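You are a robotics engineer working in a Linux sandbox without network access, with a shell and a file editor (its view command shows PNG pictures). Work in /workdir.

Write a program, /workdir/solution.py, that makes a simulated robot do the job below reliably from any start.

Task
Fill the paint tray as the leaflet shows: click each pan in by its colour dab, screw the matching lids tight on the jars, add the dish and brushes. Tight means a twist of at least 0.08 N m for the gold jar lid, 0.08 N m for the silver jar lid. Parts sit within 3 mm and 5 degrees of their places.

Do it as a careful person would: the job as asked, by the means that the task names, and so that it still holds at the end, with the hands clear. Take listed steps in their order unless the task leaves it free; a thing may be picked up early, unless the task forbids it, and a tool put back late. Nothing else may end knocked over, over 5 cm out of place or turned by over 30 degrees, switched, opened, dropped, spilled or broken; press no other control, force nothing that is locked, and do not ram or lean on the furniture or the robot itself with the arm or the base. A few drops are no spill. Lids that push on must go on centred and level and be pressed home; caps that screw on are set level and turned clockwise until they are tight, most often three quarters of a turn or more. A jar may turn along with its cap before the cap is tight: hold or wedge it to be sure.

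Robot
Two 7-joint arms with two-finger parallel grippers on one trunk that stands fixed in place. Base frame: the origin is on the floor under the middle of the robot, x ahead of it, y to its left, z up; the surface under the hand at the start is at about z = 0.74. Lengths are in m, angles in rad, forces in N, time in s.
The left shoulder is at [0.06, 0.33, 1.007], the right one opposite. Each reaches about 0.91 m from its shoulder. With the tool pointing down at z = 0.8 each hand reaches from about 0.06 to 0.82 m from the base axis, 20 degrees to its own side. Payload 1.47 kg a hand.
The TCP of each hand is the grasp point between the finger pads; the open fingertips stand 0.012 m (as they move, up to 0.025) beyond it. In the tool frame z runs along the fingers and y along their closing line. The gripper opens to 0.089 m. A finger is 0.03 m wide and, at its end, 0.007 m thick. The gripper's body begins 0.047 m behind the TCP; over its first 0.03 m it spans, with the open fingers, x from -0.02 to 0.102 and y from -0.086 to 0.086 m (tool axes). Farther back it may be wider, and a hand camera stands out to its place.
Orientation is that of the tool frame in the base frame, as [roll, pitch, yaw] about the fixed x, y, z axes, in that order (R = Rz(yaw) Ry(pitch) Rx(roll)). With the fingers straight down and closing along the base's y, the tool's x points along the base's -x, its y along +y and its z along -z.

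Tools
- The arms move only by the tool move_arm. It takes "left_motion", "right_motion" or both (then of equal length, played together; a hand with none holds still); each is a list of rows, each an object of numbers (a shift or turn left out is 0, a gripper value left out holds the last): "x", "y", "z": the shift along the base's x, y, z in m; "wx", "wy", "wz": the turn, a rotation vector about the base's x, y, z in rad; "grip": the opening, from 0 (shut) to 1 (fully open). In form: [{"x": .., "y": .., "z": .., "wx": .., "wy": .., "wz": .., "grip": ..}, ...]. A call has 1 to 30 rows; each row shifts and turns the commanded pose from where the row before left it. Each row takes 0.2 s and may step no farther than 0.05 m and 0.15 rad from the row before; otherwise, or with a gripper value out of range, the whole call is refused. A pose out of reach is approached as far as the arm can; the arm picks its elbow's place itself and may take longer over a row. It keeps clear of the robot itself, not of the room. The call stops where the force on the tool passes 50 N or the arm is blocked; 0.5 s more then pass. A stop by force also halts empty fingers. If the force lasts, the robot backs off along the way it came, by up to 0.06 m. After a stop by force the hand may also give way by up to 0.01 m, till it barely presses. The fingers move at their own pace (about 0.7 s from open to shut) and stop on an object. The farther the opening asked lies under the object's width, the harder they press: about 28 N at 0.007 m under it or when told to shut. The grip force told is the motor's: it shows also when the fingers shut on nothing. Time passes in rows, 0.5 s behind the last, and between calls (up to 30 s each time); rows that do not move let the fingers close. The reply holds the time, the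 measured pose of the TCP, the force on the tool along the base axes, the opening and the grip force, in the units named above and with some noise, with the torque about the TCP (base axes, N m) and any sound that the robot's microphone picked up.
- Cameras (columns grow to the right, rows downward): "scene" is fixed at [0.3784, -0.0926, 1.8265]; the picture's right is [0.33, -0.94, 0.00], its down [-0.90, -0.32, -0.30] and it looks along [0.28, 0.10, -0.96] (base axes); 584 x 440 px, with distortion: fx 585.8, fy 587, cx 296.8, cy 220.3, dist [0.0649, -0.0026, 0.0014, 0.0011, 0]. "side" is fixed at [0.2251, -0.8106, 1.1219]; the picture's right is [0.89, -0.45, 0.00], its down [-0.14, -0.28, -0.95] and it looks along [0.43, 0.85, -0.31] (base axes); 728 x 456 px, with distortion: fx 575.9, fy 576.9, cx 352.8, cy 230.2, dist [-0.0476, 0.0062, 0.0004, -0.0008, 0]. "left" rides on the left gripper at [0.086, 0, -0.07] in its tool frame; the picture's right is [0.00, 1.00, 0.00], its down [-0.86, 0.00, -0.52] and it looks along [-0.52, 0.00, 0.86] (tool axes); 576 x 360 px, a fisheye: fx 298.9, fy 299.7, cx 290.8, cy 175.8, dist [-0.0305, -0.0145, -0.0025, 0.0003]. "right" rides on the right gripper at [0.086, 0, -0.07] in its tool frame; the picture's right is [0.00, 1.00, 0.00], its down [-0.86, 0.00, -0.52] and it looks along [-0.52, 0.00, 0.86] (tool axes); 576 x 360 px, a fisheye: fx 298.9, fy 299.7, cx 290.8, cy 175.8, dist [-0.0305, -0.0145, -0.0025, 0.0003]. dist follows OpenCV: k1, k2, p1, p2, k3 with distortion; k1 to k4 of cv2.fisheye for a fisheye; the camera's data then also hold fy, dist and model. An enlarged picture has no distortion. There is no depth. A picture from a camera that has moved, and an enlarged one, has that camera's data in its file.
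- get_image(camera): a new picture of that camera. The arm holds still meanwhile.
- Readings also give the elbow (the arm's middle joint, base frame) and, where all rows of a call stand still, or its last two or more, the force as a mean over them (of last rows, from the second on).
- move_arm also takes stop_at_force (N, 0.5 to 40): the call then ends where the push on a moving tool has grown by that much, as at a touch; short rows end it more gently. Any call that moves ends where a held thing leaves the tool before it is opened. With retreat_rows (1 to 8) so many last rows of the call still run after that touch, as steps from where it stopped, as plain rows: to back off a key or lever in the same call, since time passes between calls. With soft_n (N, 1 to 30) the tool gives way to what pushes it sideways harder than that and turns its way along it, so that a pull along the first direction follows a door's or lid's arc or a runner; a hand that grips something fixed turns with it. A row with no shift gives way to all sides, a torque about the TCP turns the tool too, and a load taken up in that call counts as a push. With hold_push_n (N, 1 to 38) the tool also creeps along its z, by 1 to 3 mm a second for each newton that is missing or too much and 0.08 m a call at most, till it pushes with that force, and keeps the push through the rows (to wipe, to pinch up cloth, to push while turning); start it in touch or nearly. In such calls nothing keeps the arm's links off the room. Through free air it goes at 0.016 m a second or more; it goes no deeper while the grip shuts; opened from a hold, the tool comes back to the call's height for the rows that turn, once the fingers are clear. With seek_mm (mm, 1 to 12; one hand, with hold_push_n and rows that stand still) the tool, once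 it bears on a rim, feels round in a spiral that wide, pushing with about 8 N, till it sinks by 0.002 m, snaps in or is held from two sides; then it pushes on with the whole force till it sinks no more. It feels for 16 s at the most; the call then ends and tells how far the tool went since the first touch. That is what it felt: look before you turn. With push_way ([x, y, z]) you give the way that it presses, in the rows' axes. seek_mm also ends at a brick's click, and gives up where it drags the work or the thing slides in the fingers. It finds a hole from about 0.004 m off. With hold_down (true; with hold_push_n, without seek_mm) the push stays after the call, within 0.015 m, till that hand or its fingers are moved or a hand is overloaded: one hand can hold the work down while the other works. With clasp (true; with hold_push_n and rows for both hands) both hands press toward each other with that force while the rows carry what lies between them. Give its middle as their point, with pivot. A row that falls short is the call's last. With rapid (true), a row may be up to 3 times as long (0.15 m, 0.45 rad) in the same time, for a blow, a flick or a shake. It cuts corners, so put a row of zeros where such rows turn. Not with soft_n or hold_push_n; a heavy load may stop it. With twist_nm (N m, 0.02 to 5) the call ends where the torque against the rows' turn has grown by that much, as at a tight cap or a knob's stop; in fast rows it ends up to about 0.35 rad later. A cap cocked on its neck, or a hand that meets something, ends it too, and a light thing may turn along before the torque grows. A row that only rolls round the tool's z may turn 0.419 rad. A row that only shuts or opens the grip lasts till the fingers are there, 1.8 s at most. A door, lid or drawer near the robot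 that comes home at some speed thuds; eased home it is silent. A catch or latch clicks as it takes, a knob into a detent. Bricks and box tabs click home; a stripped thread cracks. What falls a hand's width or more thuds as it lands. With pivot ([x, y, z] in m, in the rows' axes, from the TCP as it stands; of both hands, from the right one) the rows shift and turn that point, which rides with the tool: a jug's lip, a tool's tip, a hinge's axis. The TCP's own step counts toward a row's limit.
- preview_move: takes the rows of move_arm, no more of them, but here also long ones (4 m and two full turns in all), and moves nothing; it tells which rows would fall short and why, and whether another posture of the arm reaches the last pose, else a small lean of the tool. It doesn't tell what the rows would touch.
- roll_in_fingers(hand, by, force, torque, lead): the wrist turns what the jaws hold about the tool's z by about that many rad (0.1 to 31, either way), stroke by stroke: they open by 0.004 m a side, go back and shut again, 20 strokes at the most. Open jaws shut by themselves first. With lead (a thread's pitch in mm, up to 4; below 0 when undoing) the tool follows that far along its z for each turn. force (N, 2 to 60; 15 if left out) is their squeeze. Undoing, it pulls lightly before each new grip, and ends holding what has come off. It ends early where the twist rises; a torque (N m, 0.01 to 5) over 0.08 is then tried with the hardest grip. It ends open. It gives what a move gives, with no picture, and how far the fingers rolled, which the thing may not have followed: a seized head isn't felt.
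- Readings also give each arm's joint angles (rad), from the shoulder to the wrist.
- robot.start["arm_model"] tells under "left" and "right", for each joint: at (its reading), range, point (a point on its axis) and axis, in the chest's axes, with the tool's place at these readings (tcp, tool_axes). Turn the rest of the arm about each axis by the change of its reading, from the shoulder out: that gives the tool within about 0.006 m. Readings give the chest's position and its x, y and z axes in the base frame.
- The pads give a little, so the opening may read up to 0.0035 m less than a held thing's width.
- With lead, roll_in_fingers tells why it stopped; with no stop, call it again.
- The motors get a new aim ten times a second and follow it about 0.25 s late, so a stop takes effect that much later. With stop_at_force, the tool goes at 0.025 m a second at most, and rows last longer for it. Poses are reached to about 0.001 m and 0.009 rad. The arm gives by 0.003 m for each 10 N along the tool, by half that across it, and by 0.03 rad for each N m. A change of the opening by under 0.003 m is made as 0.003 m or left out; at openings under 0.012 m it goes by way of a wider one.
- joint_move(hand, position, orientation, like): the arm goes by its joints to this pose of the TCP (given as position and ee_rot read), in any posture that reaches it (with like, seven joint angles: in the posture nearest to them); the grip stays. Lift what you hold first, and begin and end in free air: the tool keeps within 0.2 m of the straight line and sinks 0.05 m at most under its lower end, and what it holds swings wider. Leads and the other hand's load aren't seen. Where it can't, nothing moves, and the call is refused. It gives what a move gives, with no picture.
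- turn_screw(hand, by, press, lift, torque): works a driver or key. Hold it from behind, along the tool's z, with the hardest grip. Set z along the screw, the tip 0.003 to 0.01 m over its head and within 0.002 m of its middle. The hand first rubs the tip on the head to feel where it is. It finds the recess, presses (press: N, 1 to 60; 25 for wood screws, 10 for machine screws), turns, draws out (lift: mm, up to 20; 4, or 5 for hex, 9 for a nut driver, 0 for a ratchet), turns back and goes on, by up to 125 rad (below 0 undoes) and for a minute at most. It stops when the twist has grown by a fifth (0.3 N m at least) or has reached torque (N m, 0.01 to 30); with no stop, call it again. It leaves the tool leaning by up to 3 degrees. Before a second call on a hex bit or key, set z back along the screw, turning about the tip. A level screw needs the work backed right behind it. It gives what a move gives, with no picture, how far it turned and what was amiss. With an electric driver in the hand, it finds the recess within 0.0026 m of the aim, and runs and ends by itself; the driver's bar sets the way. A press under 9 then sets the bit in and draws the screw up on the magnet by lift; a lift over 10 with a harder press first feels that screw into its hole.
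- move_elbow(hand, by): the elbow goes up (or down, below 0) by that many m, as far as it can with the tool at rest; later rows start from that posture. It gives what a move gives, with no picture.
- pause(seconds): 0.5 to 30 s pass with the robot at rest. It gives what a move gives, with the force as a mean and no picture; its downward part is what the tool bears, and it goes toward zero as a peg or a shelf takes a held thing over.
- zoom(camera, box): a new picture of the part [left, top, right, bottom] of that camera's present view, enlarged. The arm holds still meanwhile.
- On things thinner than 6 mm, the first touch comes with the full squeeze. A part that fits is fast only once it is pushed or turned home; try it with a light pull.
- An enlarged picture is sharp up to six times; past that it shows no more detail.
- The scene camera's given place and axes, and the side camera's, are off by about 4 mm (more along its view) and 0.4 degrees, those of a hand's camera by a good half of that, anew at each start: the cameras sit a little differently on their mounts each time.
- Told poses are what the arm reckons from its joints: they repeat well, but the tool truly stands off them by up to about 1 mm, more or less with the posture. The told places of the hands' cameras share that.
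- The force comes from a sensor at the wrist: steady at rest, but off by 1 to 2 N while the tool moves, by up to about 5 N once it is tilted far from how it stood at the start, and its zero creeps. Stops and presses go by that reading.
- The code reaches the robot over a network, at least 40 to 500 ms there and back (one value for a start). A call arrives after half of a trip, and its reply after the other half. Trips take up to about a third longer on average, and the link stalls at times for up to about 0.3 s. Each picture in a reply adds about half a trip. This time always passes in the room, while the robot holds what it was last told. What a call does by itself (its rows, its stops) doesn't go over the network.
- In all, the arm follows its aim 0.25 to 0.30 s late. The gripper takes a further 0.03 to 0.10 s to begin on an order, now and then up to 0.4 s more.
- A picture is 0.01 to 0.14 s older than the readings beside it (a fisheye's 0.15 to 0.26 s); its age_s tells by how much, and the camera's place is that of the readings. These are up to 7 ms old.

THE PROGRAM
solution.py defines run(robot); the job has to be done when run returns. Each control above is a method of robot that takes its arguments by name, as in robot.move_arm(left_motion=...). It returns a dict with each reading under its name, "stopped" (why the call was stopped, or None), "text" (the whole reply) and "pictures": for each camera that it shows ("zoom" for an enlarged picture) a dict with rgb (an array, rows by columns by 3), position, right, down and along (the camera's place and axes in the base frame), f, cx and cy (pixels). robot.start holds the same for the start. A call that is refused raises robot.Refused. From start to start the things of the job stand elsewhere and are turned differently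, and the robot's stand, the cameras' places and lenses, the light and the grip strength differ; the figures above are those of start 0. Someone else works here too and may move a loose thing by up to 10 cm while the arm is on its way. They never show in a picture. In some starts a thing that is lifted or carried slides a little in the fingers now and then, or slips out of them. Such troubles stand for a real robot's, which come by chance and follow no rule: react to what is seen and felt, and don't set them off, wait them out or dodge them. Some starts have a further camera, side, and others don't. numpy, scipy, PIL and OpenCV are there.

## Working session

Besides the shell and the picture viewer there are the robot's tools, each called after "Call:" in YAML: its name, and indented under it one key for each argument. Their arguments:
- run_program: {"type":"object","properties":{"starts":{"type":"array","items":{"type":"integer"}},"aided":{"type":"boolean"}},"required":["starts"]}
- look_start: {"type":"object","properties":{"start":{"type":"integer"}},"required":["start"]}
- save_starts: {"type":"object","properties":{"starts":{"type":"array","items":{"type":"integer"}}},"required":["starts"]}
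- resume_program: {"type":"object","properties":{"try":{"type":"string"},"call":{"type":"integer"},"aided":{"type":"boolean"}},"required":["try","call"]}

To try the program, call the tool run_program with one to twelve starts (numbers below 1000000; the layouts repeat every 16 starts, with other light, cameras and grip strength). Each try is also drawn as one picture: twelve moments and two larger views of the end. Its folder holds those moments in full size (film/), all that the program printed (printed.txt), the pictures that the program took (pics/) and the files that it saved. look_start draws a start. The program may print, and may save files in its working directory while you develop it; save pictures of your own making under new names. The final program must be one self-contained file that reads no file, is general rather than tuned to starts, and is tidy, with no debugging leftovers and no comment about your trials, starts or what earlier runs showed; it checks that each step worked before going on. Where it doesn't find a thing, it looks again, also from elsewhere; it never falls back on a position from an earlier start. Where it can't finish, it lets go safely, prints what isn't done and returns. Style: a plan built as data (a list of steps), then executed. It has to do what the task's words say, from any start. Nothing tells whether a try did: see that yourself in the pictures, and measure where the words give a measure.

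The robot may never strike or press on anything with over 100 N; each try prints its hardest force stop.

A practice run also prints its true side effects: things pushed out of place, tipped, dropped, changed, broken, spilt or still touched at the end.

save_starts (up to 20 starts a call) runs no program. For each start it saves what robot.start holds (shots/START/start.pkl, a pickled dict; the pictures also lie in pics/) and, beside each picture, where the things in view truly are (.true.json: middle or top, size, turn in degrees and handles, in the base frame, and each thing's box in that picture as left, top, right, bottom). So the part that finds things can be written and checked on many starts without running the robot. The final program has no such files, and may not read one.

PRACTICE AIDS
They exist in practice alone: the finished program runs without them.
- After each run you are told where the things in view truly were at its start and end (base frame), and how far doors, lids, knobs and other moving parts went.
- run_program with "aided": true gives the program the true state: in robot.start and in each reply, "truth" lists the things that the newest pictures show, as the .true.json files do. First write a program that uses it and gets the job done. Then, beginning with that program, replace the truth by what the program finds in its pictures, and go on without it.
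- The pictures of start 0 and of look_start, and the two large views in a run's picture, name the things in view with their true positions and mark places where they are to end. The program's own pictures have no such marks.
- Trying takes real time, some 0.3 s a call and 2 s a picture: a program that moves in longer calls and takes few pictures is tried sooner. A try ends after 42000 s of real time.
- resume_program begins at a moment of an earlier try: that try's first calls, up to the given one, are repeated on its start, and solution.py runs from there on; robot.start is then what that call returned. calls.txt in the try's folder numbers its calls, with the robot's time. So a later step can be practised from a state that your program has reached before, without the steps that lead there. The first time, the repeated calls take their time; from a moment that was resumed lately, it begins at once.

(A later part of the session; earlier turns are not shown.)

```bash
            if arm.pose.p[2] > goal.p[2] + LID_CAUGHT:
                arm.send(STILL, hold_push_n=8, seek_mm=4)
                arm.resume()
            if arm.pose.p[2] < goal.p[2] + LID_CAUGHT:
                return self.tighten(6.0)
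            arm.rise(0.02)
        raise Trouble(f"the {step.name} does not go onto its jar")

    # -- carrying out the plan

    def fasten_in_place(self, step, pose):
        """Finishes a step whose part is found in its place; returns the arm that did it."""
        bench = self.bench
        ways = [way for way in bench.ways_to_take(step, pose) if way[2].upright]
        _, arm, grip = ways[0] if ways else (0, self.nearest(pose.p)[0], GRIPS[step.kind][0])
        bench.lying[step.name] = pose
        if step.kind is LID:
            self.take(step, arm, grip, exact=True)
            self.tighten(0.0)
        else:
            self.link.heard = ""
            self.bring(arm, pose * grip.hold, bench.clear_level() + 0.035)
            self.press_home(step, arm, yaw_and_lean(arm.aim.R)[0])
        return arm

    def retrieve(self, step):
        """Finds a part that has gone astray and brings it to lie upright on the table, unless it is in its place."""
        bench = self.bench
        for _ in range(5):
            pose = self.track_down(step)
            bench.astray[step.name] = pose(step.kind.middle)
            if bench.in_place(step, pose) and (step.action == "seat" or step.name in self.fastened):
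                return self.count_placed(step)
            if bench.in_place(step, pose) and (step.kind is LID or self.troubles[step.name] % 3):
                return self.confirm(step, self.fasten_in_place(step, pose))
            self.fastened.discard(step.name)
            if pose.lean < 0.1 and abs(pose.p[2] - TABLE) < 3 * MM:
                bench.lying[step.name] = Pose.flat(*pose.p[:2], TABLE, pose.yaw)
                return bench.astray.pop(step.name)
            self.right(step, pose)
            self.survey()
        raise Trouble(f"the {step.name} will not lie upright")

    def count_placed(self, step):
        self.bench.placed.add(step.name)
        self.bench.astray.pop(step.name, None)
        self.bench.lying.pop(step.name, None)

    def confirm(self, step, arm):
        """Checks that the part which a hand has just left sits right."""
        place = self.bench.tray * step.place
        view = arm.look(place.p, 0.6)
        self.bench.tray = self.find_tray_near(view, 6 * MM, [place(step.kind.corners)])
        if not self.sits_right(view, step):
            raise Trouble(f"the {step.name} does not sit right")
        self.count_placed(step)

    def perform(self, step):
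        """Takes a step one stage further."""
        bench = self.bench
        if self.overview is None:
            self.survey()
        if not bench.workable(bench.tray, 0.0):
            self.slide_tray()
            self.survey()
        if step.name not in bench.lying:
            bench.astray.setdefault(step.name, (bench.tray * step.place).p)
        if step.name in bench.astray:
            self.retrieve(step)
        if step.name in bench.placed:
            return
        if not bench.direct_way(step, bench.lying[step.name]):
            self.relay(step)
        way = step.name in bench.lying and bench.direct_way(step, bench.lying[step.name])
        if not way:
            raise Trouble(f"the {step.name} cannot be brought to its place from where it is")
        arm, grip, place = way
        self.take(step, arm, grip)
        self.carry(bench.tray * place * grip.hold)
        getattr(self, step.action)(place)
        self.confirm(step, arm)

    def audit(self):
        """Looks the tray over; what is not seen in its place any more counts as astray."""
        bench = self.bench
        if self.overview is None:
            self.survey()
        doubtful = [step for step in self.plan if step.name in bench.placed]
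        for roll in (0.0, 1.6, -1.6):
            if doubtful:
                view, bench.tray = self.view_tray(self.nearest(bench.tray.p)[0], roll, 0.12, 6 * MM)
                doubtful = [step for step in doubtful if not self.sits_right(view, step)]
        for step in doubtful:
            bench.placed.remove(step.name)
            bench.astray[step.name] = (bench.tray * step.place).p
        if doubtful:
            raise Trouble("not seen in place: " + ", ".join(step.name for step in doubtful))

    def put_back(self):
        """Sets the load down on a free spot; if the table has changed, where it came from; at worst, where it is."""
        step, arm, grip, origin = self.load[:4]
        try:
            back = self.overview is None and grip.rest is grip.hold and origin.p[2] < TABLE + 2 * MM
            self.set_down(origin if back else self.bench.free_spot(step, arm, grip, arm.pose.p, False))
        except FAULTS as trouble:
            print(f"{step.name}: {trouble}")
            if self.load:
                try:
                    arm.feel(arm.aim.at_level(TABLE), 4)
                finally:
                    self.let_go(6 * MM)

    def recover(self):
        """Frees the hands after a trouble, so that the table can be surveyed anew."""
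        if self.target:
            self.bench.failures.append(self.target)
        try:
            for arm in self.busy:
                arm.send(STILL)
                if self.load and arm.width < 4 * MM:
                    self.let_go(0.0)
                elif self.load:
                    arm.rise(0.02)
                    self.put_back()
                else:
                    arm.jaws(arm.width + 8 * MM)
                    arm.rise(0.03)
        finally:
            self.overview, self.target = None, None

    def attempt(self, name, work):
        """Does a piece of work; if that fails, says why and recovers. Tells whether it went well."""
        try:
            work()
            return True
        except FAULTS as trouble:
            self.troubles[name] += 1
            print(f"{name}: {trouble}")
        for _ in range(2):
            try:
                self.recover()
                break
            except FAULTS as trouble:
                print(f"{name}: {trouble}")
        return False

    def next_step(self):
        placed = self.bench.placed
        return next((step for step in self.plan if step.name not in placed and step.after in placed | {None}
                     and self.troubles[step.name] < TRIES), None)

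    def execute(self):
        while self.troubles.total() < PATIENCE:
            step = self.next_step()
            if step:
                self.attempt(step.name, lambda: self.perform(step))
            elif self.troubles["last look"] > 2 or self.attempt("last look", self.audit):
                break
        for arm in self.arms:
            self.attempt("parking", lambda: self.park(arm)) or self.attempt("parking", lambda: self.park(arm))
        undone = [step.name for step in self.plan if step.name not in self.bench.placed]
        print("Not done: " + ", ".join(undone) if undone else "The tray is filled.")


def run(robot):
    Job(robot, make_plan()).execute()
E
python - <<'E'
def sub(fn, a, b):
    s=open(fn).read(); assert a in s,(fn,a); open(fn,'w').write(s.replace(a,b))
sub('/workdir/src/e_survey.py','def overview(link','def top_view(link')
L='/workdir/src/devlog.py'
sub(L,"GRIPS[j.load.step.kind].index(j.load.grip), ","")
sub(L,"placed=j.bench.placed,","placed=j.bench.placed, astray=j.bench.astray,")
sub(L,"Pose(R=Rot.from_euler('xyz', r[h + '_ee_rot']).as_matrix()).lean","np.pi - Pose(R=Rot.from_euler('xyz', r[h + '_ee_rot']).as_matrix()).lean")
sub(L,"PATIENCE = 4","PATIENCE = 10")
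sub(L,"return 'grip%s' % _fmt(x.hold)","return 'grip%s w%.0f c%.1f rest%s' % (_fmt(x.hold), x.width / MM, x.cost, '' if x.rest is x.hold else _fmt(x.rest))")
sub(L,"'recover', 'slide_tray')","'recover', 'slide_tray', 'right', 'audit', 'fasten_in_place')")
sub(L,"('touch_down', 'sits_right')","('touch_down', 'sits_right', 'inspect')")
sub(L,"('free_spot', 'tray_shift')","('free_spot', 'tray_shift', 'way_to_right')")
sub(L,"np.degrees(x.lean))\n","np.degrees(x.lean))\n")
open(L,'a').write('''
import traceback
_att = Job.attempt
def _attempt(self, name, work):
    _JOB[:] = [self]
    def w():
        try: work()
        except Trouble: raise
        except Exception: log(traceback.format_exc()); _print('EXC', traceback.format_exc()[-400:]); raise
    return _att(self, name, w)
Job.attempt = _attempt
def _pose(p): return None if p is None else (p.p, p.R)
def _view(v):
    d = dict(v.data); d['rgb'] = cv2.imencode('.jpg', np.clip(v.rgb, 0, 255).astype(np.uint8), [1, 97])[1]
    return dict(data=d, camera=_pose(v.camera), blind=v.blind)
def _bench(b): return dict(tray=_pose(b.tray), lying={k: _pose(v) for k, v in b.lying.items()}, placed=set(b.placed), astray=dict(b.astray), colours=dict(b.colours), fixtures={k: v.corners for k, v in b.fixtures.items()})
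_fis = find_in_space
def find_in_space(views, kind, low, high, known, room):
    r = _fis(views, kind, low, high, known, room)
    pickle.dump(dict(views=[_view(v) for v in views], low=low, high=high, bench=_bench(_JOB[0].bench), name=_CUR[0], found=_pose(r[0]), score=r[1]), open('insp_%04d.pkl' % _N[0], 'wb'))
    return r
_CUR = [None]
_clues = Bench.clues
def _cl(self, step, overview, compare):
    _CUR[0] = step.name
    ov = lambda o: o and dict(view=_view(o.view), tray=_pose(o.tray), loose=cv2.imencode('.png', o.loose)[1], placed=o.placed)
    pickle.dump(dict(now=ov(overview), ref=ov(self.reference), bench=_bench(self), name=step.name, compare=compare), open('clue_%04d.pkl' % _N[0], 'wb'))
    r = list(_clues(self, step, overview, compare)); log('clues', [np.round(l[0] / MM)[:2].tolist() for l in r], 'hint', np.round(self.astray[step.name] / MM))
    return r
Bench.clues = _cl
''')
open('/workdir/src/devdrop.py','w').write('''

# deliberate drops, to practise the recovery
_rng = np.random.default_rng(SEED + int(1e4 * abs(np.sum(0))))
_dropped = set(); _carry = Job.carry
def _drop_carry(self, goal):
    import sys
    step, arm, grip = self.load[:3]
    if sys._getframe(1).f_code.co_name != 'perform' or step.name in _dropped or not DROP(step):
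        return _carry(self, goal)
    _dropped.add(step.name)
    rng = np.random.default_rng([SEED, len(_dropped), int(abs(arm.aim.p[0]) * 1e3)])
    mode = rng.choice(MODES)
    start = arm.aim
    if mode == 'place':
        _carry(self, goal.shifted(np.r_[rng.normal(0, 1.5 * MM, 2), 0])); arm.send([{'grip': min(1, (grip.width + 0.02) / JAWS)}])
    else:
        level = self.bench.clear_level() + TIP + step.kind.tips
        ts = np.linspace(0.05, 0.97, 60); pts = start.p + (goal.p - start.p) * ts[:, None]
        d = outside(footprint(self.bench.tray(TRAY_BODY)), pts)
        t = rng.choice(ts[d < 0.004]) if mode == 'tray' else ts[np.abs(d + 0.0035 + rng.normal(0, 0.005)).argmin()] if mode == 'wall' else rng.choice(ts)
        arm.move(arm.aim.at_level(level))
        rows = arm.rows_to(goal.at_level(level), 0.14)
        k = int(np.clip(round(t * len(rows) - 1.0), 0, len(rows) - 1))
        rows[k]['grip'] = min(1, (grip.width + 0.012) / JAWS)
        arm.send(rows[:k + 3]); arm.resume()
    log('DROP', mode); arm.rise(0.03); arm.jaws(0)
    raise Trouble('dropped on purpose (%s)' % mode)
Job.carry = _drop_carry
PATIENCE = 40
''')
E
cat > cfg.py <<'E'

SEED = 1
MODES = ['tray', 'tray', 'wall', 'wall', 'place']
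DROP = lambda step: True
E
./build.sh src/devlog.py cfg.py src/devdrop.py; cd /tmp; python - <<'E'
import sys,time; sys.path.insert(0,'/workdir')
from off import *
for kind,n in ((PAN,'pan'),(JAR,'jar'),(LID,'lid'),(DISH,'dish'),(BRUSH,'brush')):
    print(n,len(attitudes(kind)),len(kind.skin))
    for up in ([0,0,1.],[1.,0,0],[0,1.,0],[0,0,-1.]):
        if kind is BRUSH and up[2]!=1: continue
        t=time.time(); g=list(righting_grips(kind,np.array(up))); 
        if g: 
            b=g[0]; part=b.rest*b.hold.inv()
            print('  ',up,len(g),'%.1fs'%(time.time()-t),'cost %.1f'%b.cost,'rest lean %.0f'%(180-np.degrees(b.rest.lean)),'part lean %.0f'%np.degrees(part.lean),'low %.1f'%(part(kind.corners)[:,2].min()/MM),'hand low %.1f'%(b.rest(hand_points(b.width,0))[:,2].min()/MM), part(kind.middle).round(4))
E
```

```text
pan 1608 1242
   [0, 0, 1.0] 9270 0.2s cost 0.0 rest lean 0 part lean 0 low 0.0 hand low 3.0 [-0.      0.      0.0055]
   [1.0, 0, 0] 8445 0.2s cost 2.4 rest lean 21 part lean 11 low 0.0 hand low 1.7 [0.     0.     0.0073]
   [0, 1.0, 0] 10957 0.3s cost 2.6 rest lean 21 part lean 11 low 1.1 hand low 1.5 [0.     0.     0.0094]
   [0, 0, -1.0] 5928 0.1s cost 11.6 rest lean 33 part lean 90 low 0.0 hand low 2.7 [0.     0.     0.0095]
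jar 804 1058
   [0, 0, 1.0] 17900 0.4s cost 0.0 rest lean 0 part lean 0 low 0.0 hand low 10.5 [0.    0.    0.017]
   [1.0, 0, 0] 7162 0.2s cost 1.6 rest lean 33 part lean 0 low 0.0 hand low 2.7 [0.    0.    0.017]
   [0, 1.0, 0] 7162 0.2s cost 1.6 rest lean 33 part lean 0 low 0.0 hand low 2.7 [0.    0.    0.017]
   [0, 0, -1.0] 12428 0.3s cost 11.6 rest lean 33 part lean 90 low 0.0 hand low 3.5 [0.     0.     0.0188]
lid 220 890
   [0, 0, 1.0] 21120 0.4s cost 0.0 rest lean 0 part lean 0 low 0.0 hand low 4.0 [-0.      0.      0.0063]
   [1.0, 0, 0] 9826 0.2s cost 1.7 rest lean 33 part lean 0 low 0.3 hand low 1.5 [ 0.     -0.      0.0066]
   [0, 1.0, 0] 9948 0.3s cost 1.7 rest lean 33 part lean 0 low 0.3 hand low 1.5 [0.     0.     0.0066]
   [0, 0, -1.0] 14148 0.3s cost 11.6 rest lean 33 part lean 90 low 0.0 hand low 7.2 [ 0.     -0.      0.0179]
dish 1608 1174
   [0, 0, 1.0] 17946 0.4s cost 0.0 rest lean 0 part lean 0 low 0.0 hand low 7.0 [-0.     0.     0.008]
   [1.0, 0, 0] 21541 0.7s cost 2.2 rest lean 21 part lean 11 low 0.0 hand low 3.9 [0.     0.     0.0135]
   [0, 1.0, 0] 19225 0.7s cost 2.2 rest lean 33 part lean 11 low 0.0 hand low 1.7 [0.     0.     0.0119]
   [0, 0, -1.0] 11172 0.3s cost 11.6 rest lean 33 part lean 90 low 0.0 hand low 4.6 [0.     0.     0.0299]
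brush 504 1224
   [0, 0, 1.0] 6786 0.2s cost 0.1 rest lean 0 part lean 0 low 0.0 hand low 2.1 [0.     0.     0.0051]
```

```bash
cd /workdir && ls && wc -l src/*.py && cat build.sh cfg.py src/devdrop.py src/devlog.py lg.sh
```

```text
ba.py
ba2.py
ba3.py
build.sh
cfg.py
clk.py
dev0.py
dev1.py
explore_head.py
lg.sh
mont.py
mount0r.npy
off.py
old
pics
pk.py
runs
shots
sol_dev.py
solution.py
src
start0
t1.py
t2.py
t3.py
t4.py
truth.py
v
   141 src/a_geom.py
   219 src/b_view.py
    80 src/c_models.py
   240 src/d_arm.py
    30 src/devdrop.py
    97 src/devlog.py
   181 src/e_survey.py
    21 src/e_survey0.py
   139 src/e_track.py
    50 src/exp1.py
    72 src/exp2.py
    10 src/exp3.py
    10 src/exp4.py
   296 src/f_plan.py
   546 src/g_job.py
  2132 total
#!/bin/bash
# usage: build.sh extra files...
cd /workdir; cat src/a_geom.py src/b_view.py src/c_models.py src/d_arm.py src/e_survey.py src/e_track.py $(ls src/f_*.py src/g_*.py 2>/dev/null) "$@" > solution.py; cp solution.py sol_dev.py

SEED = 1
MODES = ['tray', 'tray', 'wall', 'wall', 'place']
DROP = lambda step: True


# deliberate drops, to practise the recovery
_rng = np.random.default_rng(SEED + int(1e4 * abs(np.sum(0))))
_dropped = set(); _carry = Job.carry
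def _drop_carry(self, goal):
    import sys
    step, arm, grip = self.load[:3]
    if sys._getframe(1).f_code.co_name != 'perform' or step.name in _dropped or not DROP(step):
        return _carry(self, goal)
    _dropped.add(step.name)
    rng = np.random.default_rng([SEED, len(_dropped), int(abs(arm.aim.p[0]) * 1e3)])
    mode = rng.choice(MODES)
    start = arm.aim
    if mode == 'place':
        _carry(self, goal.shifted(np.r_[rng.normal(0, 1.5 * MM, 2), 0])); arm.send([{'grip': min(1, (grip.width + 0.02) / JAWS)}])
    else:
        level = self.bench.clear_level() + TIP + step.kind.tips
        ts = np.linspace(0.05, 0.97, 60); pts = start.p + (goal.p - start.p) * ts[:, None]
        d = outside(footprint(self.bench.tray(TRAY_BODY)), pts)
        t = rng.choice(ts[d < 0.004]) if mode == 'tray' else ts[np.abs(d + 0.0035 + rng.normal(0, 0.005)).argmin()] if mode == 'wall' else rng.choice(ts)
        arm.move(arm.aim.at_level(level))
        rows = arm.rows_to(goal.at_level(level), 0.14)
        k = int(np.clip(round(t * len(rows) - 1.0), 0, len(rows) - 1))
        rows[k]['grip'] = min(1, (grip.width + 0.012) / JAWS)
        arm.send(rows[:k + 3]); arm.resume()
    log('DROP', mode); arm.rise(0.03); arm.jaws(0)
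    raise Trouble('dropped on purpose (%s)' % mode)
Job.carry = _drop_carry
PATIENCE = 40


import pickle, time, functools
_LOG = open('log.txt', 'w'); _PICS = []
def log(*a): _print(*a, file=_LOG, flush=True)
_print = print
def print(*a):
    _print(*a); log('PRINT', *a)
    if _JOB:
        j = _JOB[0]; t = lambda p: None if p is None else (p.p, p.R)
        pickle.dump(dict(tray=t(j.bench.tray), lying={k: t(v) for k, v in j.bench.lying.items()}, placed=j.bench.placed, astray=j.bench.astray, fixtures={k: v.corners for k, v in j.bench.fixtures.items()},
                         mounts=[t(a.mount) for a in j.arms], offsets=[a.offsets for a in j.arms], busy=[a.side for a in j.busy],
                         load=j.load and (j.load.step.name, j.load.arm.side, t(j.load.held), j.load.support)), open('state_%d.pkl' % _N[0], 'wb'))
_call = Link.call; _picture = Link.picture; _N = [0]
def _c(self, name, **k):
    _N[0] += 1
    try: r = _call(self, name, **k)
    except Trouble as e: log('REFUSED', e); raise
    h = 'left' if 'left_motion' in k or k.get('hand') == 'left' else 'right'
    extra = [l for l in r['text'].split('\n') if not l.startswith(('left_', 'right_', 'clock', 'chest', 'left joints', 'right joints', 'stops so far', 'truth'))]
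    log('  c%d %.1f %s %s n=%d %s' % (_N[0], r['clock'], name[:4], h[0], len(k.get(h + '_motion', [])), ' '.join('%s=%s' % (a[:5], b) for a, b in k.items() if 'motion' not in a and a != 'hand')),
        r[h + '_position'], np.round(np.r_[yaw_and_lean(Rot.from_euler('xyz', r[h + '_ee_rot']).as_matrix())[0], np.pi - Pose(R=Rot.from_euler('xyz', r[h + '_ee_rot']).as_matrix()).lean], 3), 'F', r[h + '_ft_force'], 'w', r[h + '_gripper_width'], r[h + '_grip_force'], 'j7 %.1f el %.2f' % (r[h + '_joint angles'][6], r[h + '_elbow'][2]), *[e.replace('the force on the tool changed by as much as was asked','FORCE').replace("; the commanded pose now lies on the row's line, as far along as the tool got",'').replace('stopped in row','stop') for e in extra])
    return r
def _p(self, camera, box=None):
    _N[0] += 1
    p = _picture(self, camera, box); log('  c%d pic %s' % (_N[0], camera))
    q = dict(p); q['cam'] = camera; q['state'] = {k: v for k, v in self.reply.items() if k not in ('pictures', 'text', 'arm_model')}
    q['rgb'] = cv2.imencode('.jpg', np.ascontiguousarray(p['rgb']), [1, 95])[1]; q['n'] = _N[0]; q['offsets'] = {a.side: np.mean(a.offsets, 0) for a in _JOB[0].arms if a.offsets} if _JOB else {}; q['mounts'] = {a.side: (a.mount.p, a.mount.R) for a in _JOB[0].arms if a.mount} if _JOB else {}
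    with open('pics.pkl', 'ab') as f: pickle.dump(q, f)
    return p
Link.call = _c; Link.picture = _p
_JOB = []
PATIENCE = 10
def _fmt(x):
    if isinstance(x, Pose): return '<%.1f %.1f %.1f|%.1f %.1f>' % (*(x.p / MM), np.degrees(x.yaw), np.degrees(x.lean))
    if isinstance(x, Step): return x.name
    if isinstance(x, Arm): return x.side
    if isinstance(x, Grip): return 'grip%s w%.0f c%.1f rest%s' % (_fmt(x.hold), x.width / MM, x.cost, '' if x.rest is x.hold else _fmt(x.rest))
    if isinstance(x, (float, np.floating)): return '%.4f' % x
    if isinstance(x, (bool, np.bool_, int, str)): return str(x)
    if isinstance(x, tuple) and len(x) < 5: return '(' + ' '.join(filter(None, map(_fmt, x))) + ')'
    if isinstance(x, np.ndarray) and x.size < 4: return str(x.round(4))
    return ''
def _trace(owner, name, before=False):
    f = owner[name] if isinstance(owner, dict) else getattr(owner, name)
    def g(*a, **k):
        if a and isinstance(a[0], Job): _JOB[:] = [a[0]]
        if before: log(name.upper(), *filter(None, map(_fmt, a)))
        t = time.time(); r = f(*a, **k)
        if not before: log(name, *filter(None, map(_fmt, a[:2])), '->', _fmt(r), '[%.0fs]' % (time.time() - t) if time.time() - t > 8 else '')
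        return r
    if isinstance(owner, dict): owner[name] = g
    else: setattr(owner, name, g)
for _n in ('perform', 'survey', 'take', 'relay', 'set_down', 'recover', 'slide_tray', 'right', 'audit', 'fasten_in_place'): _trace(Job, _n, True)
for _n in ('touch_down', 'sits_right', 'inspect'): _trace(Job, _n)
for _n in ('free_spot', 'tray_shift', 'way_to_right'): _trace(Bench, _n)
_trace(globals(), 'fit_in_hand')
_fit = fit; _DEPTH = [0]
def fit(view, parts, pose, *a, **k):
    r = _fit(view, parts, pose, *a, **k)
    import sys
    who = sys._getframe(1).f_code.co_name
    if who in ('find_tray_near', 'locate', 'sits_right', 'find_tray'): log('   fit', who, _fmt(r[0]), 'moved', _fmt(pose.inv() * r[0]) if who == 'sits_right' else '', '%.2f' % r[1])
    return r
_cal = Job.calibrate
def _calibrate(self, arm): _cal(self, arm); log('mount', arm.side, _fmt(arm.mount), 'tray', _fmt(self.bench.tray))
Job.calibrate = _calibrate

import traceback
_att = Job.attempt
def _attempt(self, name, work):
    _JOB[:] = [self]
    def w():
        try: work()
        except Trouble: raise
        except Exception: log(traceback.format_exc()); _print('EXC', traceback.format_exc()[-400:]); raise
    return _att(self, name, w)
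Job.attempt = _attempt
def _pose(p): return None if p is None else (p.p, p.R)
def _view(v):
    d = dict(v.data); d['rgb'] = cv2.imencode('.jpg', np.clip(v.rgb, 0, 255).astype(np.uint8), [1, 97])[1]
    return dict(data=d, camera=_pose(v.camera), blind=v.blind)
def _bench(b): return dict(tray=_pose(b.tray), lying={k: _pose(v) for k, v in b.lying.items()}, placed=set(b.placed), astray=dict(b.astray), colours=dict(b.colours), fixtures={k: v.corners for k, v in b.fixtures.items()})
_fis = find_in_space
def find_in_space(views, kind, low, high, known, room):
    r = _fis(views, kind, low, high, known, room)
    pickle.dump(dict(views=[_view(v) for v in views], low=low, high=high, bench=_bench(_JOB[0].bench), name=_CUR[0], found=_pose(r[0]), score=r[1]), open('insp_%04d.pkl' % _N[0], 'wb'))
    return r
_CUR = [None]
_clues = Bench.clues
def _cl(self, step, overview, compare):
    _CUR[0] = step.name
    ov = lambda o: o and dict(view=_view(o.view), tray=_pose(o.tray), loose=cv2.imencode('.png', o.loose)[1], placed=o.placed)
    pickle.dump(dict(now=ov(overview), ref=ov(self.reference), bench=_bench(self), name=step.name, compare=compare), open('clue_%04d.pkl' % _N[0], 'wb'))
    r = list(_clues(self, step, overview, compare)); log('clues', [np.round(l[0] / MM)[:2].tolist() for l in r], 'hint', np.round(self.astray[step.name] / MM))
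    return r
Bench.clues = _cl
#!/bin/bash
# lg.sh run from to [max]
awk "/$2/{f=1} /$3/{if(f&&g)exit} f{print; g=1}" runs/$1/log.txt | grep -vE "pic scene|find_tray |n=[12] +\[" | sed -E 's/j7 [-0-9.]+ el [0-9.]+//; s/ +/ /g; s/move //; s/\((left|right) hand\)//' | cut -c1-170 | head -${4:-40}
```

```bash
cd /workdir && cat src/a_geom.py src/b_view.py
```

```text
from collections import Counter, namedtuple
from functools import lru_cache

import cv2
import numpy as np
from scipy import ndimage
from scipy.optimize import least_squares, linear_sum_assignment
from scipy.spatial import ConvexHull
from scipy.spatial.transform import Rotation as Rot

MM = 0.001
TABLE = 0.74
UP = np.array([0.0, 0.0, 1.0])
FREE = np.eye(6)  # ways to move a model: along its x, y and z, and about them
LEVEL = FREE[[0, 1, 5]]


# ---------------------------------------------------------------- geometry

def wrap(angle, period=2 * np.pi):
    return (angle + period / 2) % period - period / 2


def heading(angle):
    return np.array([np.cos(angle), np.sin(angle), 0.0])


def unit(vector):
    return vector / (np.linalg.norm(vector) + 1e-12)


def grid(*lines):
    """All combinations of some rows of numbers."""
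    return np.stack(np.meshgrid(*lines, indexing="ij"), -1).reshape(-1, len(lines))


class Pose:
    """A rigid placement: rotation matrix R and origin p."""

    def __init__(self, p=(0, 0, 0), R=np.eye(3)):
        self.p, self.R = np.array(p, float), np.array(R, float)

    @staticmethod
    def flat(x, y, z, yaw=0.0):
        c, s = np.cos(yaw), np.sin(yaw)
        return Pose((x, y, z), [[c, -s, 0], [s, c, 0], [0, 0, 1]])

    @staticmethod
    def twist(v):
        return Pose(v[:3], Rot.from_rotvec(v[3:]).as_matrix())

    def __mul__(self, other):
        return Pose(self(other.p), self.R @ other.R)

    def __call__(self, points):
        return np.asarray(points) @ self.R.T + self.p

    def inv(self):
        return Pose(-self.p @ self.R, self.R.T)

    def shifted(self, shift):
        return Pose(self.p + shift, self.R)

    def at_level(self, z):
        return Pose((*self.p[:2], z), self.R)

    @property
    def yaw(self):
        return np.arctan2(self.R[1, 0], self.R[0, 0])

    @property
    def lean(self):
        return np.arccos(np.clip(self.R[2, 2], -1, 1))


def prism(outline, *levels):
    """Corners (m) of an upright convex body, from its outline and heights in mm."""
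    return np.array([[x, y, z] for z in levels for x, y in outline], float) * MM


def rect(x, y, sx, sy, radius=0.0):
    """Outline of a rectangle, with rounded corners if a radius is given."""
    arcs = np.radians([0, 22.5, 45, 67.5, 90]) if radius else [0.0]
    return [(x + i * (sx / 2 - radius) + radius * np.cos(a + k * np.pi / 2),
             y + j * (sy / 2 - radius) + radius * np.sin(a + k * np.pi / 2))
            for k, (i, j) in enumerate([(1, 1), (-1, 1), (-1, -1), (1, -1)]) for a in arcs]


def circle(diameter):
    return [(diameter / 2 * np.cos(a), diameter / 2 * np.sin(a)) for a in np.arange(48) * np.pi / 24]


def frame(x, y, sx, sy, wall, *levels):
    """Four walls round an opening of sx by sy."""
    return [prism(rect(x + k * (sx + wall) / 2, y, wall, sy + 2 * wall), *levels) for k in (-1, 1)] + \
           [prism(rect(x, y + k * (sy + wall) / 2, sx + 2 * wall, wall), *levels) for k in (-1, 1)]


def hull(points):
    """Indices of the convex hull of points in a plane, counter-clockwise."""
    return cv2.convexHull((points[:, :2] / MM).astype(np.float32), returnPoints=False)[:, 0]


def outside(polygon, points):
    """How far each point lies outside a convex counter-clockwise polygon (below 0: inside)."""
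    edge = np.roll(polygon, -1, 0) - polygon
    normal = np.c_[edge[:, 1], -edge[:, 0]] / (np.hypot(*edge.T)[:, None] + 1e-12)
    return (points[:, :2] @ normal.T - (polygon * normal).sum(1)).max(1)


def footprint(points):
    return points[hull(points), :2]


class Solid:
    """A convex body that a hand has to keep clear of."""

    def __init__(self, corners):
        self.corners = corners
        self.planes = np.unique(ConvexHull(corners).equations.round(6), axis=0)

    def distances(self, points):
        return (points @ self.planes[:, :3].T + self.planes[:, 3]).max(1)

    def clearance(self, points):
        """How far the nearest of some points is from the body (below 0: inside it)."""
        return self.distances(points).min()


class Blocks:
    """A body made of boxes that lie along its axes."""

    def __init__(self, bodies):
        self.low, self.high = np.array([b.min(0) for b in bodies]), np.array([b.max(0) for b in bodies])

    def clearance(self, points, within=0.1):
        near = np.maximum(self.low - points.max(0), points.min(0) - self.high).max(1) < within
        gaps = np.maximum(self.low[near] - points[:, None], points[:, None] - self.high[near])
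        return gaps.max(2).min(initial=within)


# ---------------------------------------------------------------- pictures

EDGE_STRENGTH = 0.6


class View:
    """A picture with its camera; `blind` lists convex bodies that hide part of it."""

    def __init__(self, picture, mount=Pose(), blind=()):
        self.data = picture
        self.rgb = np.asarray(picture["rgb"], np.float32)
        self.smooth = cv2.GaussianBlur(self.rgb, (0, 0), 0.9)
        axes = np.array([picture["right"], picture["down"], picture["along"]], float).T
        self.told = Pose(picture["position"], Rot.from_matrix(axes).as_matrix())
        self.camera = self.told * mount
        self.blind = list(blind)
        self.tool = None  # the pose of the hand that took the picture, if one did

    def project(self, points, camera=None):
        data = self.data
        q = (camera or self.camera).inv()(points)
        a = q[..., :2] / np.maximum(q[..., 2:], 1e-3)
        r = np.linalg.norm(a, axis=-1, keepdims=True) + 1e-12
        if data.get("model") == "fisheye":
            k, t = data["dist"], np.arctan(r)
            a = a / r * t * (1 + k[0] * t ** 2 + k[1] * t ** 4 + k[2] * t ** 6 + k[3] * t ** 8)
        elif data.get("dist") is not None:
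            k, r2 = data["dist"], np.minimum(r, 1.2) ** 2
            shear = 2 * (a @ [k[3], k[2]])[..., None]
            a = a * (1 + k[0] * r2 + k[1] * r2 ** 2 + k[4] * r2 ** 3 + shear) + r2 * [k[3], k[2]]
        return a * [data["f"], data.get("fy", data["f"])] + [data["cx"], data["cy"]]

    def contains(self, uv, margin=2):
        h, w = self.rgb.shape[:2]
        return (uv >= margin).all(-1) & (uv[..., 0] < w - 1 - margin) & (uv[..., 1] < h - 1 - margin)

    def read(self, uv, sharp=False):
        grid = uv.reshape(len(uv), -1, 2).astype(np.float32)
        values = cv2.remap(self.rgb if sharp else self.smooth, grid[..., 0], grid[..., 1],
                           cv2.INTER_LINEAR, borderMode=cv2.BORDER_REPLICATE)
        return values.reshape(*uv.shape[:-1], 3)

    def cast(self, points, level=TABLE):
        """Where the lines of sight through points meet a level plane."""
        eye = self.camera.p
        return eye[:2] + (points[:, :2] - eye[:2]) * (eye[2] - level) / np.maximum(eye[2] - points[:, 2:], 2 * MM)

    def lift(self, spot, level):
        """The point at a level on the line of sight through a spot."""
        return np.r_[self.cast(spot[None], level)[0], level]

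    def crop(self, point, radius):
        """The part of the picture within so many pixels of a point."""
        u, v = np.clip(self.project(point).astype(int) - radius, 0, np.array(self.rgb.shape[1::-1]) - 2 * radius)
        data = dict(self.data, rgb=self.rgb[v:v + 2 * radius, u:u + 2 * radius],
                    cx=self.data["cx"] - u, cy=self.data["cy"] - v)
        return View(data, self.told.inv() * self.camera, self.blind)

    def hidden(self, points, bodies, margin):
        spots, covered = self.cast(points), np.zeros(len(points), bool)
        for body in bodies:
            covered |= outside(footprint(self.cast(body)), spots) < margin
        return covered

    def colour(self, points):
        """Median colour of the points that are in view."""
        uv = self.project(points)
        uv = uv[self.contains(uv) & ~self.hidden(points, self.blind, 0.0)]
        return np.median(self.read(uv), 0) if len(uv) else np.full(3, np.nan)


class Part:
    """A convex piece of a model. Parts of one group merge into one outline; seen from above,
    parts of a higher group lie in front of those of a lower one, and behind them from below."""

    def __init__(self, corners, group=0, dark=False, weight=1.0):
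        self.corners, self.group, self.dark, self.weight = corners, group, dark, weight
        self.flat = np.ptp(corners[:, 2]) < MM


class Outline:
    """Points on the visible outlines of a model, and the edges that a picture shows near them."""

    def __init__(self, view, parts, pose, hide=(), step=1.5 * MM):
        self.view = view
        side = np.sign(pose.inv()(view.camera.p)[2] - parts[0].corners[:, 2].mean())
        parts = [part for part in parts if not (part.flat and part.group * side < 0)]
        spots = [view.cast(pose(part.corners)) for part in parts]
        rings = [hull(s) for s in spots]
        points, tangents, owner = [], [], []
        for k, (part, ring) in enumerate(zip(parts, rings)):
            a, b = part.corners[ring], part.corners[np.roll(ring, -1)]
            ends = np.r_[0, np.cumsum(np.linalg.norm(b - a, axis=1))]
            at = np.arange(step / 2, ends[-1], step)
            i = np.searchsorted(ends, at) - 1
            t = (at - ends[i]) / (ends[i + 1] - ends[i])
            points.append(a[i] + (b - a)[i] * t[:, None])
            tangents.append((b - a)[i] / (ends[i + 1] - ends[i])[:, None])
            owner.append(np.full(len(i), k))
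        points, tangents, owner = np.vstack(points), np.vstack(tangents), np.concatenate(owner)
        world = pose(points)
        spot = view.cast(world)
        along = view.cast(pose(points + tangents * 0.1 * MM)) - spot
        beside = spot + np.c_[along[:, 1], -along[:, 0]] / (np.hypot(*along.T)[:, None] + 1e-12) * 0.5 * MM
        group = np.array([part.group * side for part in parts])[owner]
        keep = view.contains(view.project(world), 6) & ~view.hidden(world, [*view.blind, *hide], 1.2 * MM)
        keep &= np.array([part.weight > 0 for part in parts])[owner]
        for k, part in enumerate(parts):
            test = keep & (owner != k) & (group <= part.group * side)
            keep[test] = outside(spots[k][rings[k]], beside[test]) > 0.2 * MM
        self.points, self.tangents = points[keep], tangents[keep]
        self.dark = np.array([part.dark for part in parts])[owner[keep]]
        self.weight = np.array([part.weight for part in parts])[owner[keep]]

    def place(self, pose):
        """Pixels of the points, the outward normals there, and the pixels to a metre along these."""
        world = pose(self.points)
        uv = self.view.project(world)
        along = self.view.project(pose(self.points + self.tangents * 0.1 * MM)) - uv
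        along /= np.hypot(*along.T)[:, None] + 1e-12
        scale = self.view.data["f"] / np.linalg.norm(world - self.view.camera.p, axis=1)
        return uv, np.c_[-along[:, 1], along[:, 0]], scale

    def slopes(self, uv, normal, reach):
        """Edge strength at each pixel from -reach to reach along the normals."""
        line = uv[:, None] + normal[:, None] * np.arange(-reach - 1, reach + 2)[:, None]
        side = np.c_[normal[:, 1], -normal[:, 0]][:, None]
        profile = sum(self.view.read(line + side * k) for k in (-1.5, 0, 1.5)) / 3
        slope = (profile[:, 2:] - profile[:, :-2]) / (profile[:, 1:-1].mean(2, keepdims=True) + 25) ** 0.5
        return np.where(self.dark[:, None], np.maximum(slope.mean(2), 0), np.sqrt((slope ** 2).mean(2)))

    def match(self, pose, reach):
        """Finds the best edge within reach (m) of each point."""
        uv, self.normal, self.scale = self.place(pose)
        n = max(2, int(round(reach * np.median(self.scale)))) + 1
        slope = self.slopes(uv, self.normal, n)
        peak = (slope[:, 1:-1] >= slope[:, :-2]) & (slope[:, 1:-1] > slope[:, 2:])
        near = np.exp(-0.7 * (np.arange(1 - n, n) / n) ** 2)
        i = (np.sqrt(slope[:, 1:-1]) * peak * near).argmax(1) + 1
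        row = np.arange(len(uv))
        before, top, after = slope[row, i - 1], slope[row, i], slope[row, i + 1]
        offset = i - n + np.clip((after - before) / (2 * np.maximum(2 * top - before - after, 1e-6)), -0.5, 0.5)
        self.edge = uv + self.normal * offset[:, None]
        self.strength = np.clip(top / EDGE_STRENGTH - 0.4, 0, 1) * peak[row, i - 1]

    def errors(self, pose, camera=None):
        """Distance (m) of each point from its edge."""
        uv = self.view.project(pose(self.points), camera)
        return ((uv - self.edge) * self.normal).sum(1) / self.scale

    def confirmed(self, pose, within=0.35 * MM):
        """Which points lie on an edge."""
        return (np.abs(self.errors(pose)) < np.maximum(within, 0.9 / self.scale)) & (self.strength > 0.2)


def settle(residuals, start, spread, stiffness=None, rounds=4):
    """Robust least squares; residuals(x) gives errors and weights, stiffness holds x near zero."""
    x = np.array(start, float)
    hold = np.diag(np.zeros(len(x)) + 1e-9 if stiffness is None else np.square(stiffness))
    for _ in range(rounds):
        error, weight = residuals(x)
        slope = np.array([(residuals(x + d)[0] - error) / 1e-6 for d in np.eye(len(x)) * 1e-6]).T
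        weight = weight / (1 + (error / spread) ** 2) ** 2
        x -= np.linalg.solve(slope.T @ (slope * weight[:, None]) + hold, slope.T @ (error * weight) + hold @ x)
    return x


def fit(views, parts, pose, free=LEVEL, reaches=(3, 1.5, 0.8, 0.5), hide=(), step=1.5 * MM):
    """Lays a model on one or more views by moving it in its free ways.
    Returns the pose and the share of the outline that the views bear out."""
    x = np.zeros(len(free))

    def residuals(x):
        trial = pose * Pose.twist(x @ free)
        return (np.concatenate([outline.errors(trial) for outline in outlines]),
                np.concatenate([outline.strength * outline.weight for outline in outlines]))

    for reach in reaches:
        found = pose * Pose.twist(x @ free)
        outlines = [Outline(view, parts, found, hide, step) for view in (views if isinstance(views, list) else [views])]
        outlines = [outline for outline in outlines if len(outline.points) >= 12]
        if not outlines:
            return pose, 0.0
        for outline in outlines:
            outline.match(found, reach * MM)
        x = settle(residuals, x, max(reach * MM * 0.7, 1.0 / np.median(outlines[0].scale)), np.full(len(free), 1e-3))
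    found = pose * Pose.twist(x @ free)
    return found, float(np.average(np.concatenate([outline.confirmed(found) for outline in outlines]),
                                   weights=np.concatenate([outline.weight for outline in outlines])))


def search(view, parts, pose, span, pitch, turns=(0.0,), hide=(), count=300):
    """The pose, on a level grid round the given one, whose outline lies best on the picture's edges."""
    scale = view.data["f"] / np.linalg.norm(pose.p - view.camera.p)
    blur = max(0.6, 0.55 * pitch * scale)
    soft = cv2.GaussianBlur(view.rgb, (0, 0), blur)
    gain = (blur + 0.8) / (soft.mean(2, keepdims=True) + 25) ** 0.5
    gx, gy = (cv2.Sobel(soft, cv2.CV_32F, dx, 1 - dx, ksize=1) * gain for dx in (1, 0))
    tensor = np.dstack([(gx * gx).mean(2), 2 * (gx * gy).mean(2), (gy * gy).mean(2)])
    signed = np.dstack([gx.mean(2), gy.mean(2)])
    line = np.arange(-round(span / pitch), round(span / pitch) + 1) * pitch
    shifts = np.array([(x, y, 0) for x in line for y in line])
    best = (-1.0, pose)
    for turn in turns:
        trial = pose * Pose.flat(0, 0, 0, turn)
        outline = Outline(view, parts, trial, hide)
        if len(outline.points) < 12:
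            continue
        some = slice(None, None, max(1, len(outline.points) // count))
        nx, ny = outline.place(trial)[1][some].T
        uv = view.project(trial(outline.points[some]) + shifts[:, None]).astype(np.float32)
        t, s = (cv2.remap(m, uv[..., 0], uv[..., 1], cv2.INTER_LINEAR) for m in (tensor, signed))
        any_way = np.sqrt(np.maximum(t[..., 0] * nx * nx + t[..., 1] * nx * ny + t[..., 2] * ny * ny, 0))
        slope = np.where(outline.dark[some], s[..., 0] * nx + s[..., 1] * ny, any_way)
        score = np.average(np.tanh(slope / (4 * EDGE_STRENGTH)), 1, outline.weight[some])
        best = max(best, (score.max(), trial.shifted(shifts[score.argmax()])), key=lambda b: b[0])
    return best[1], best[0]
```

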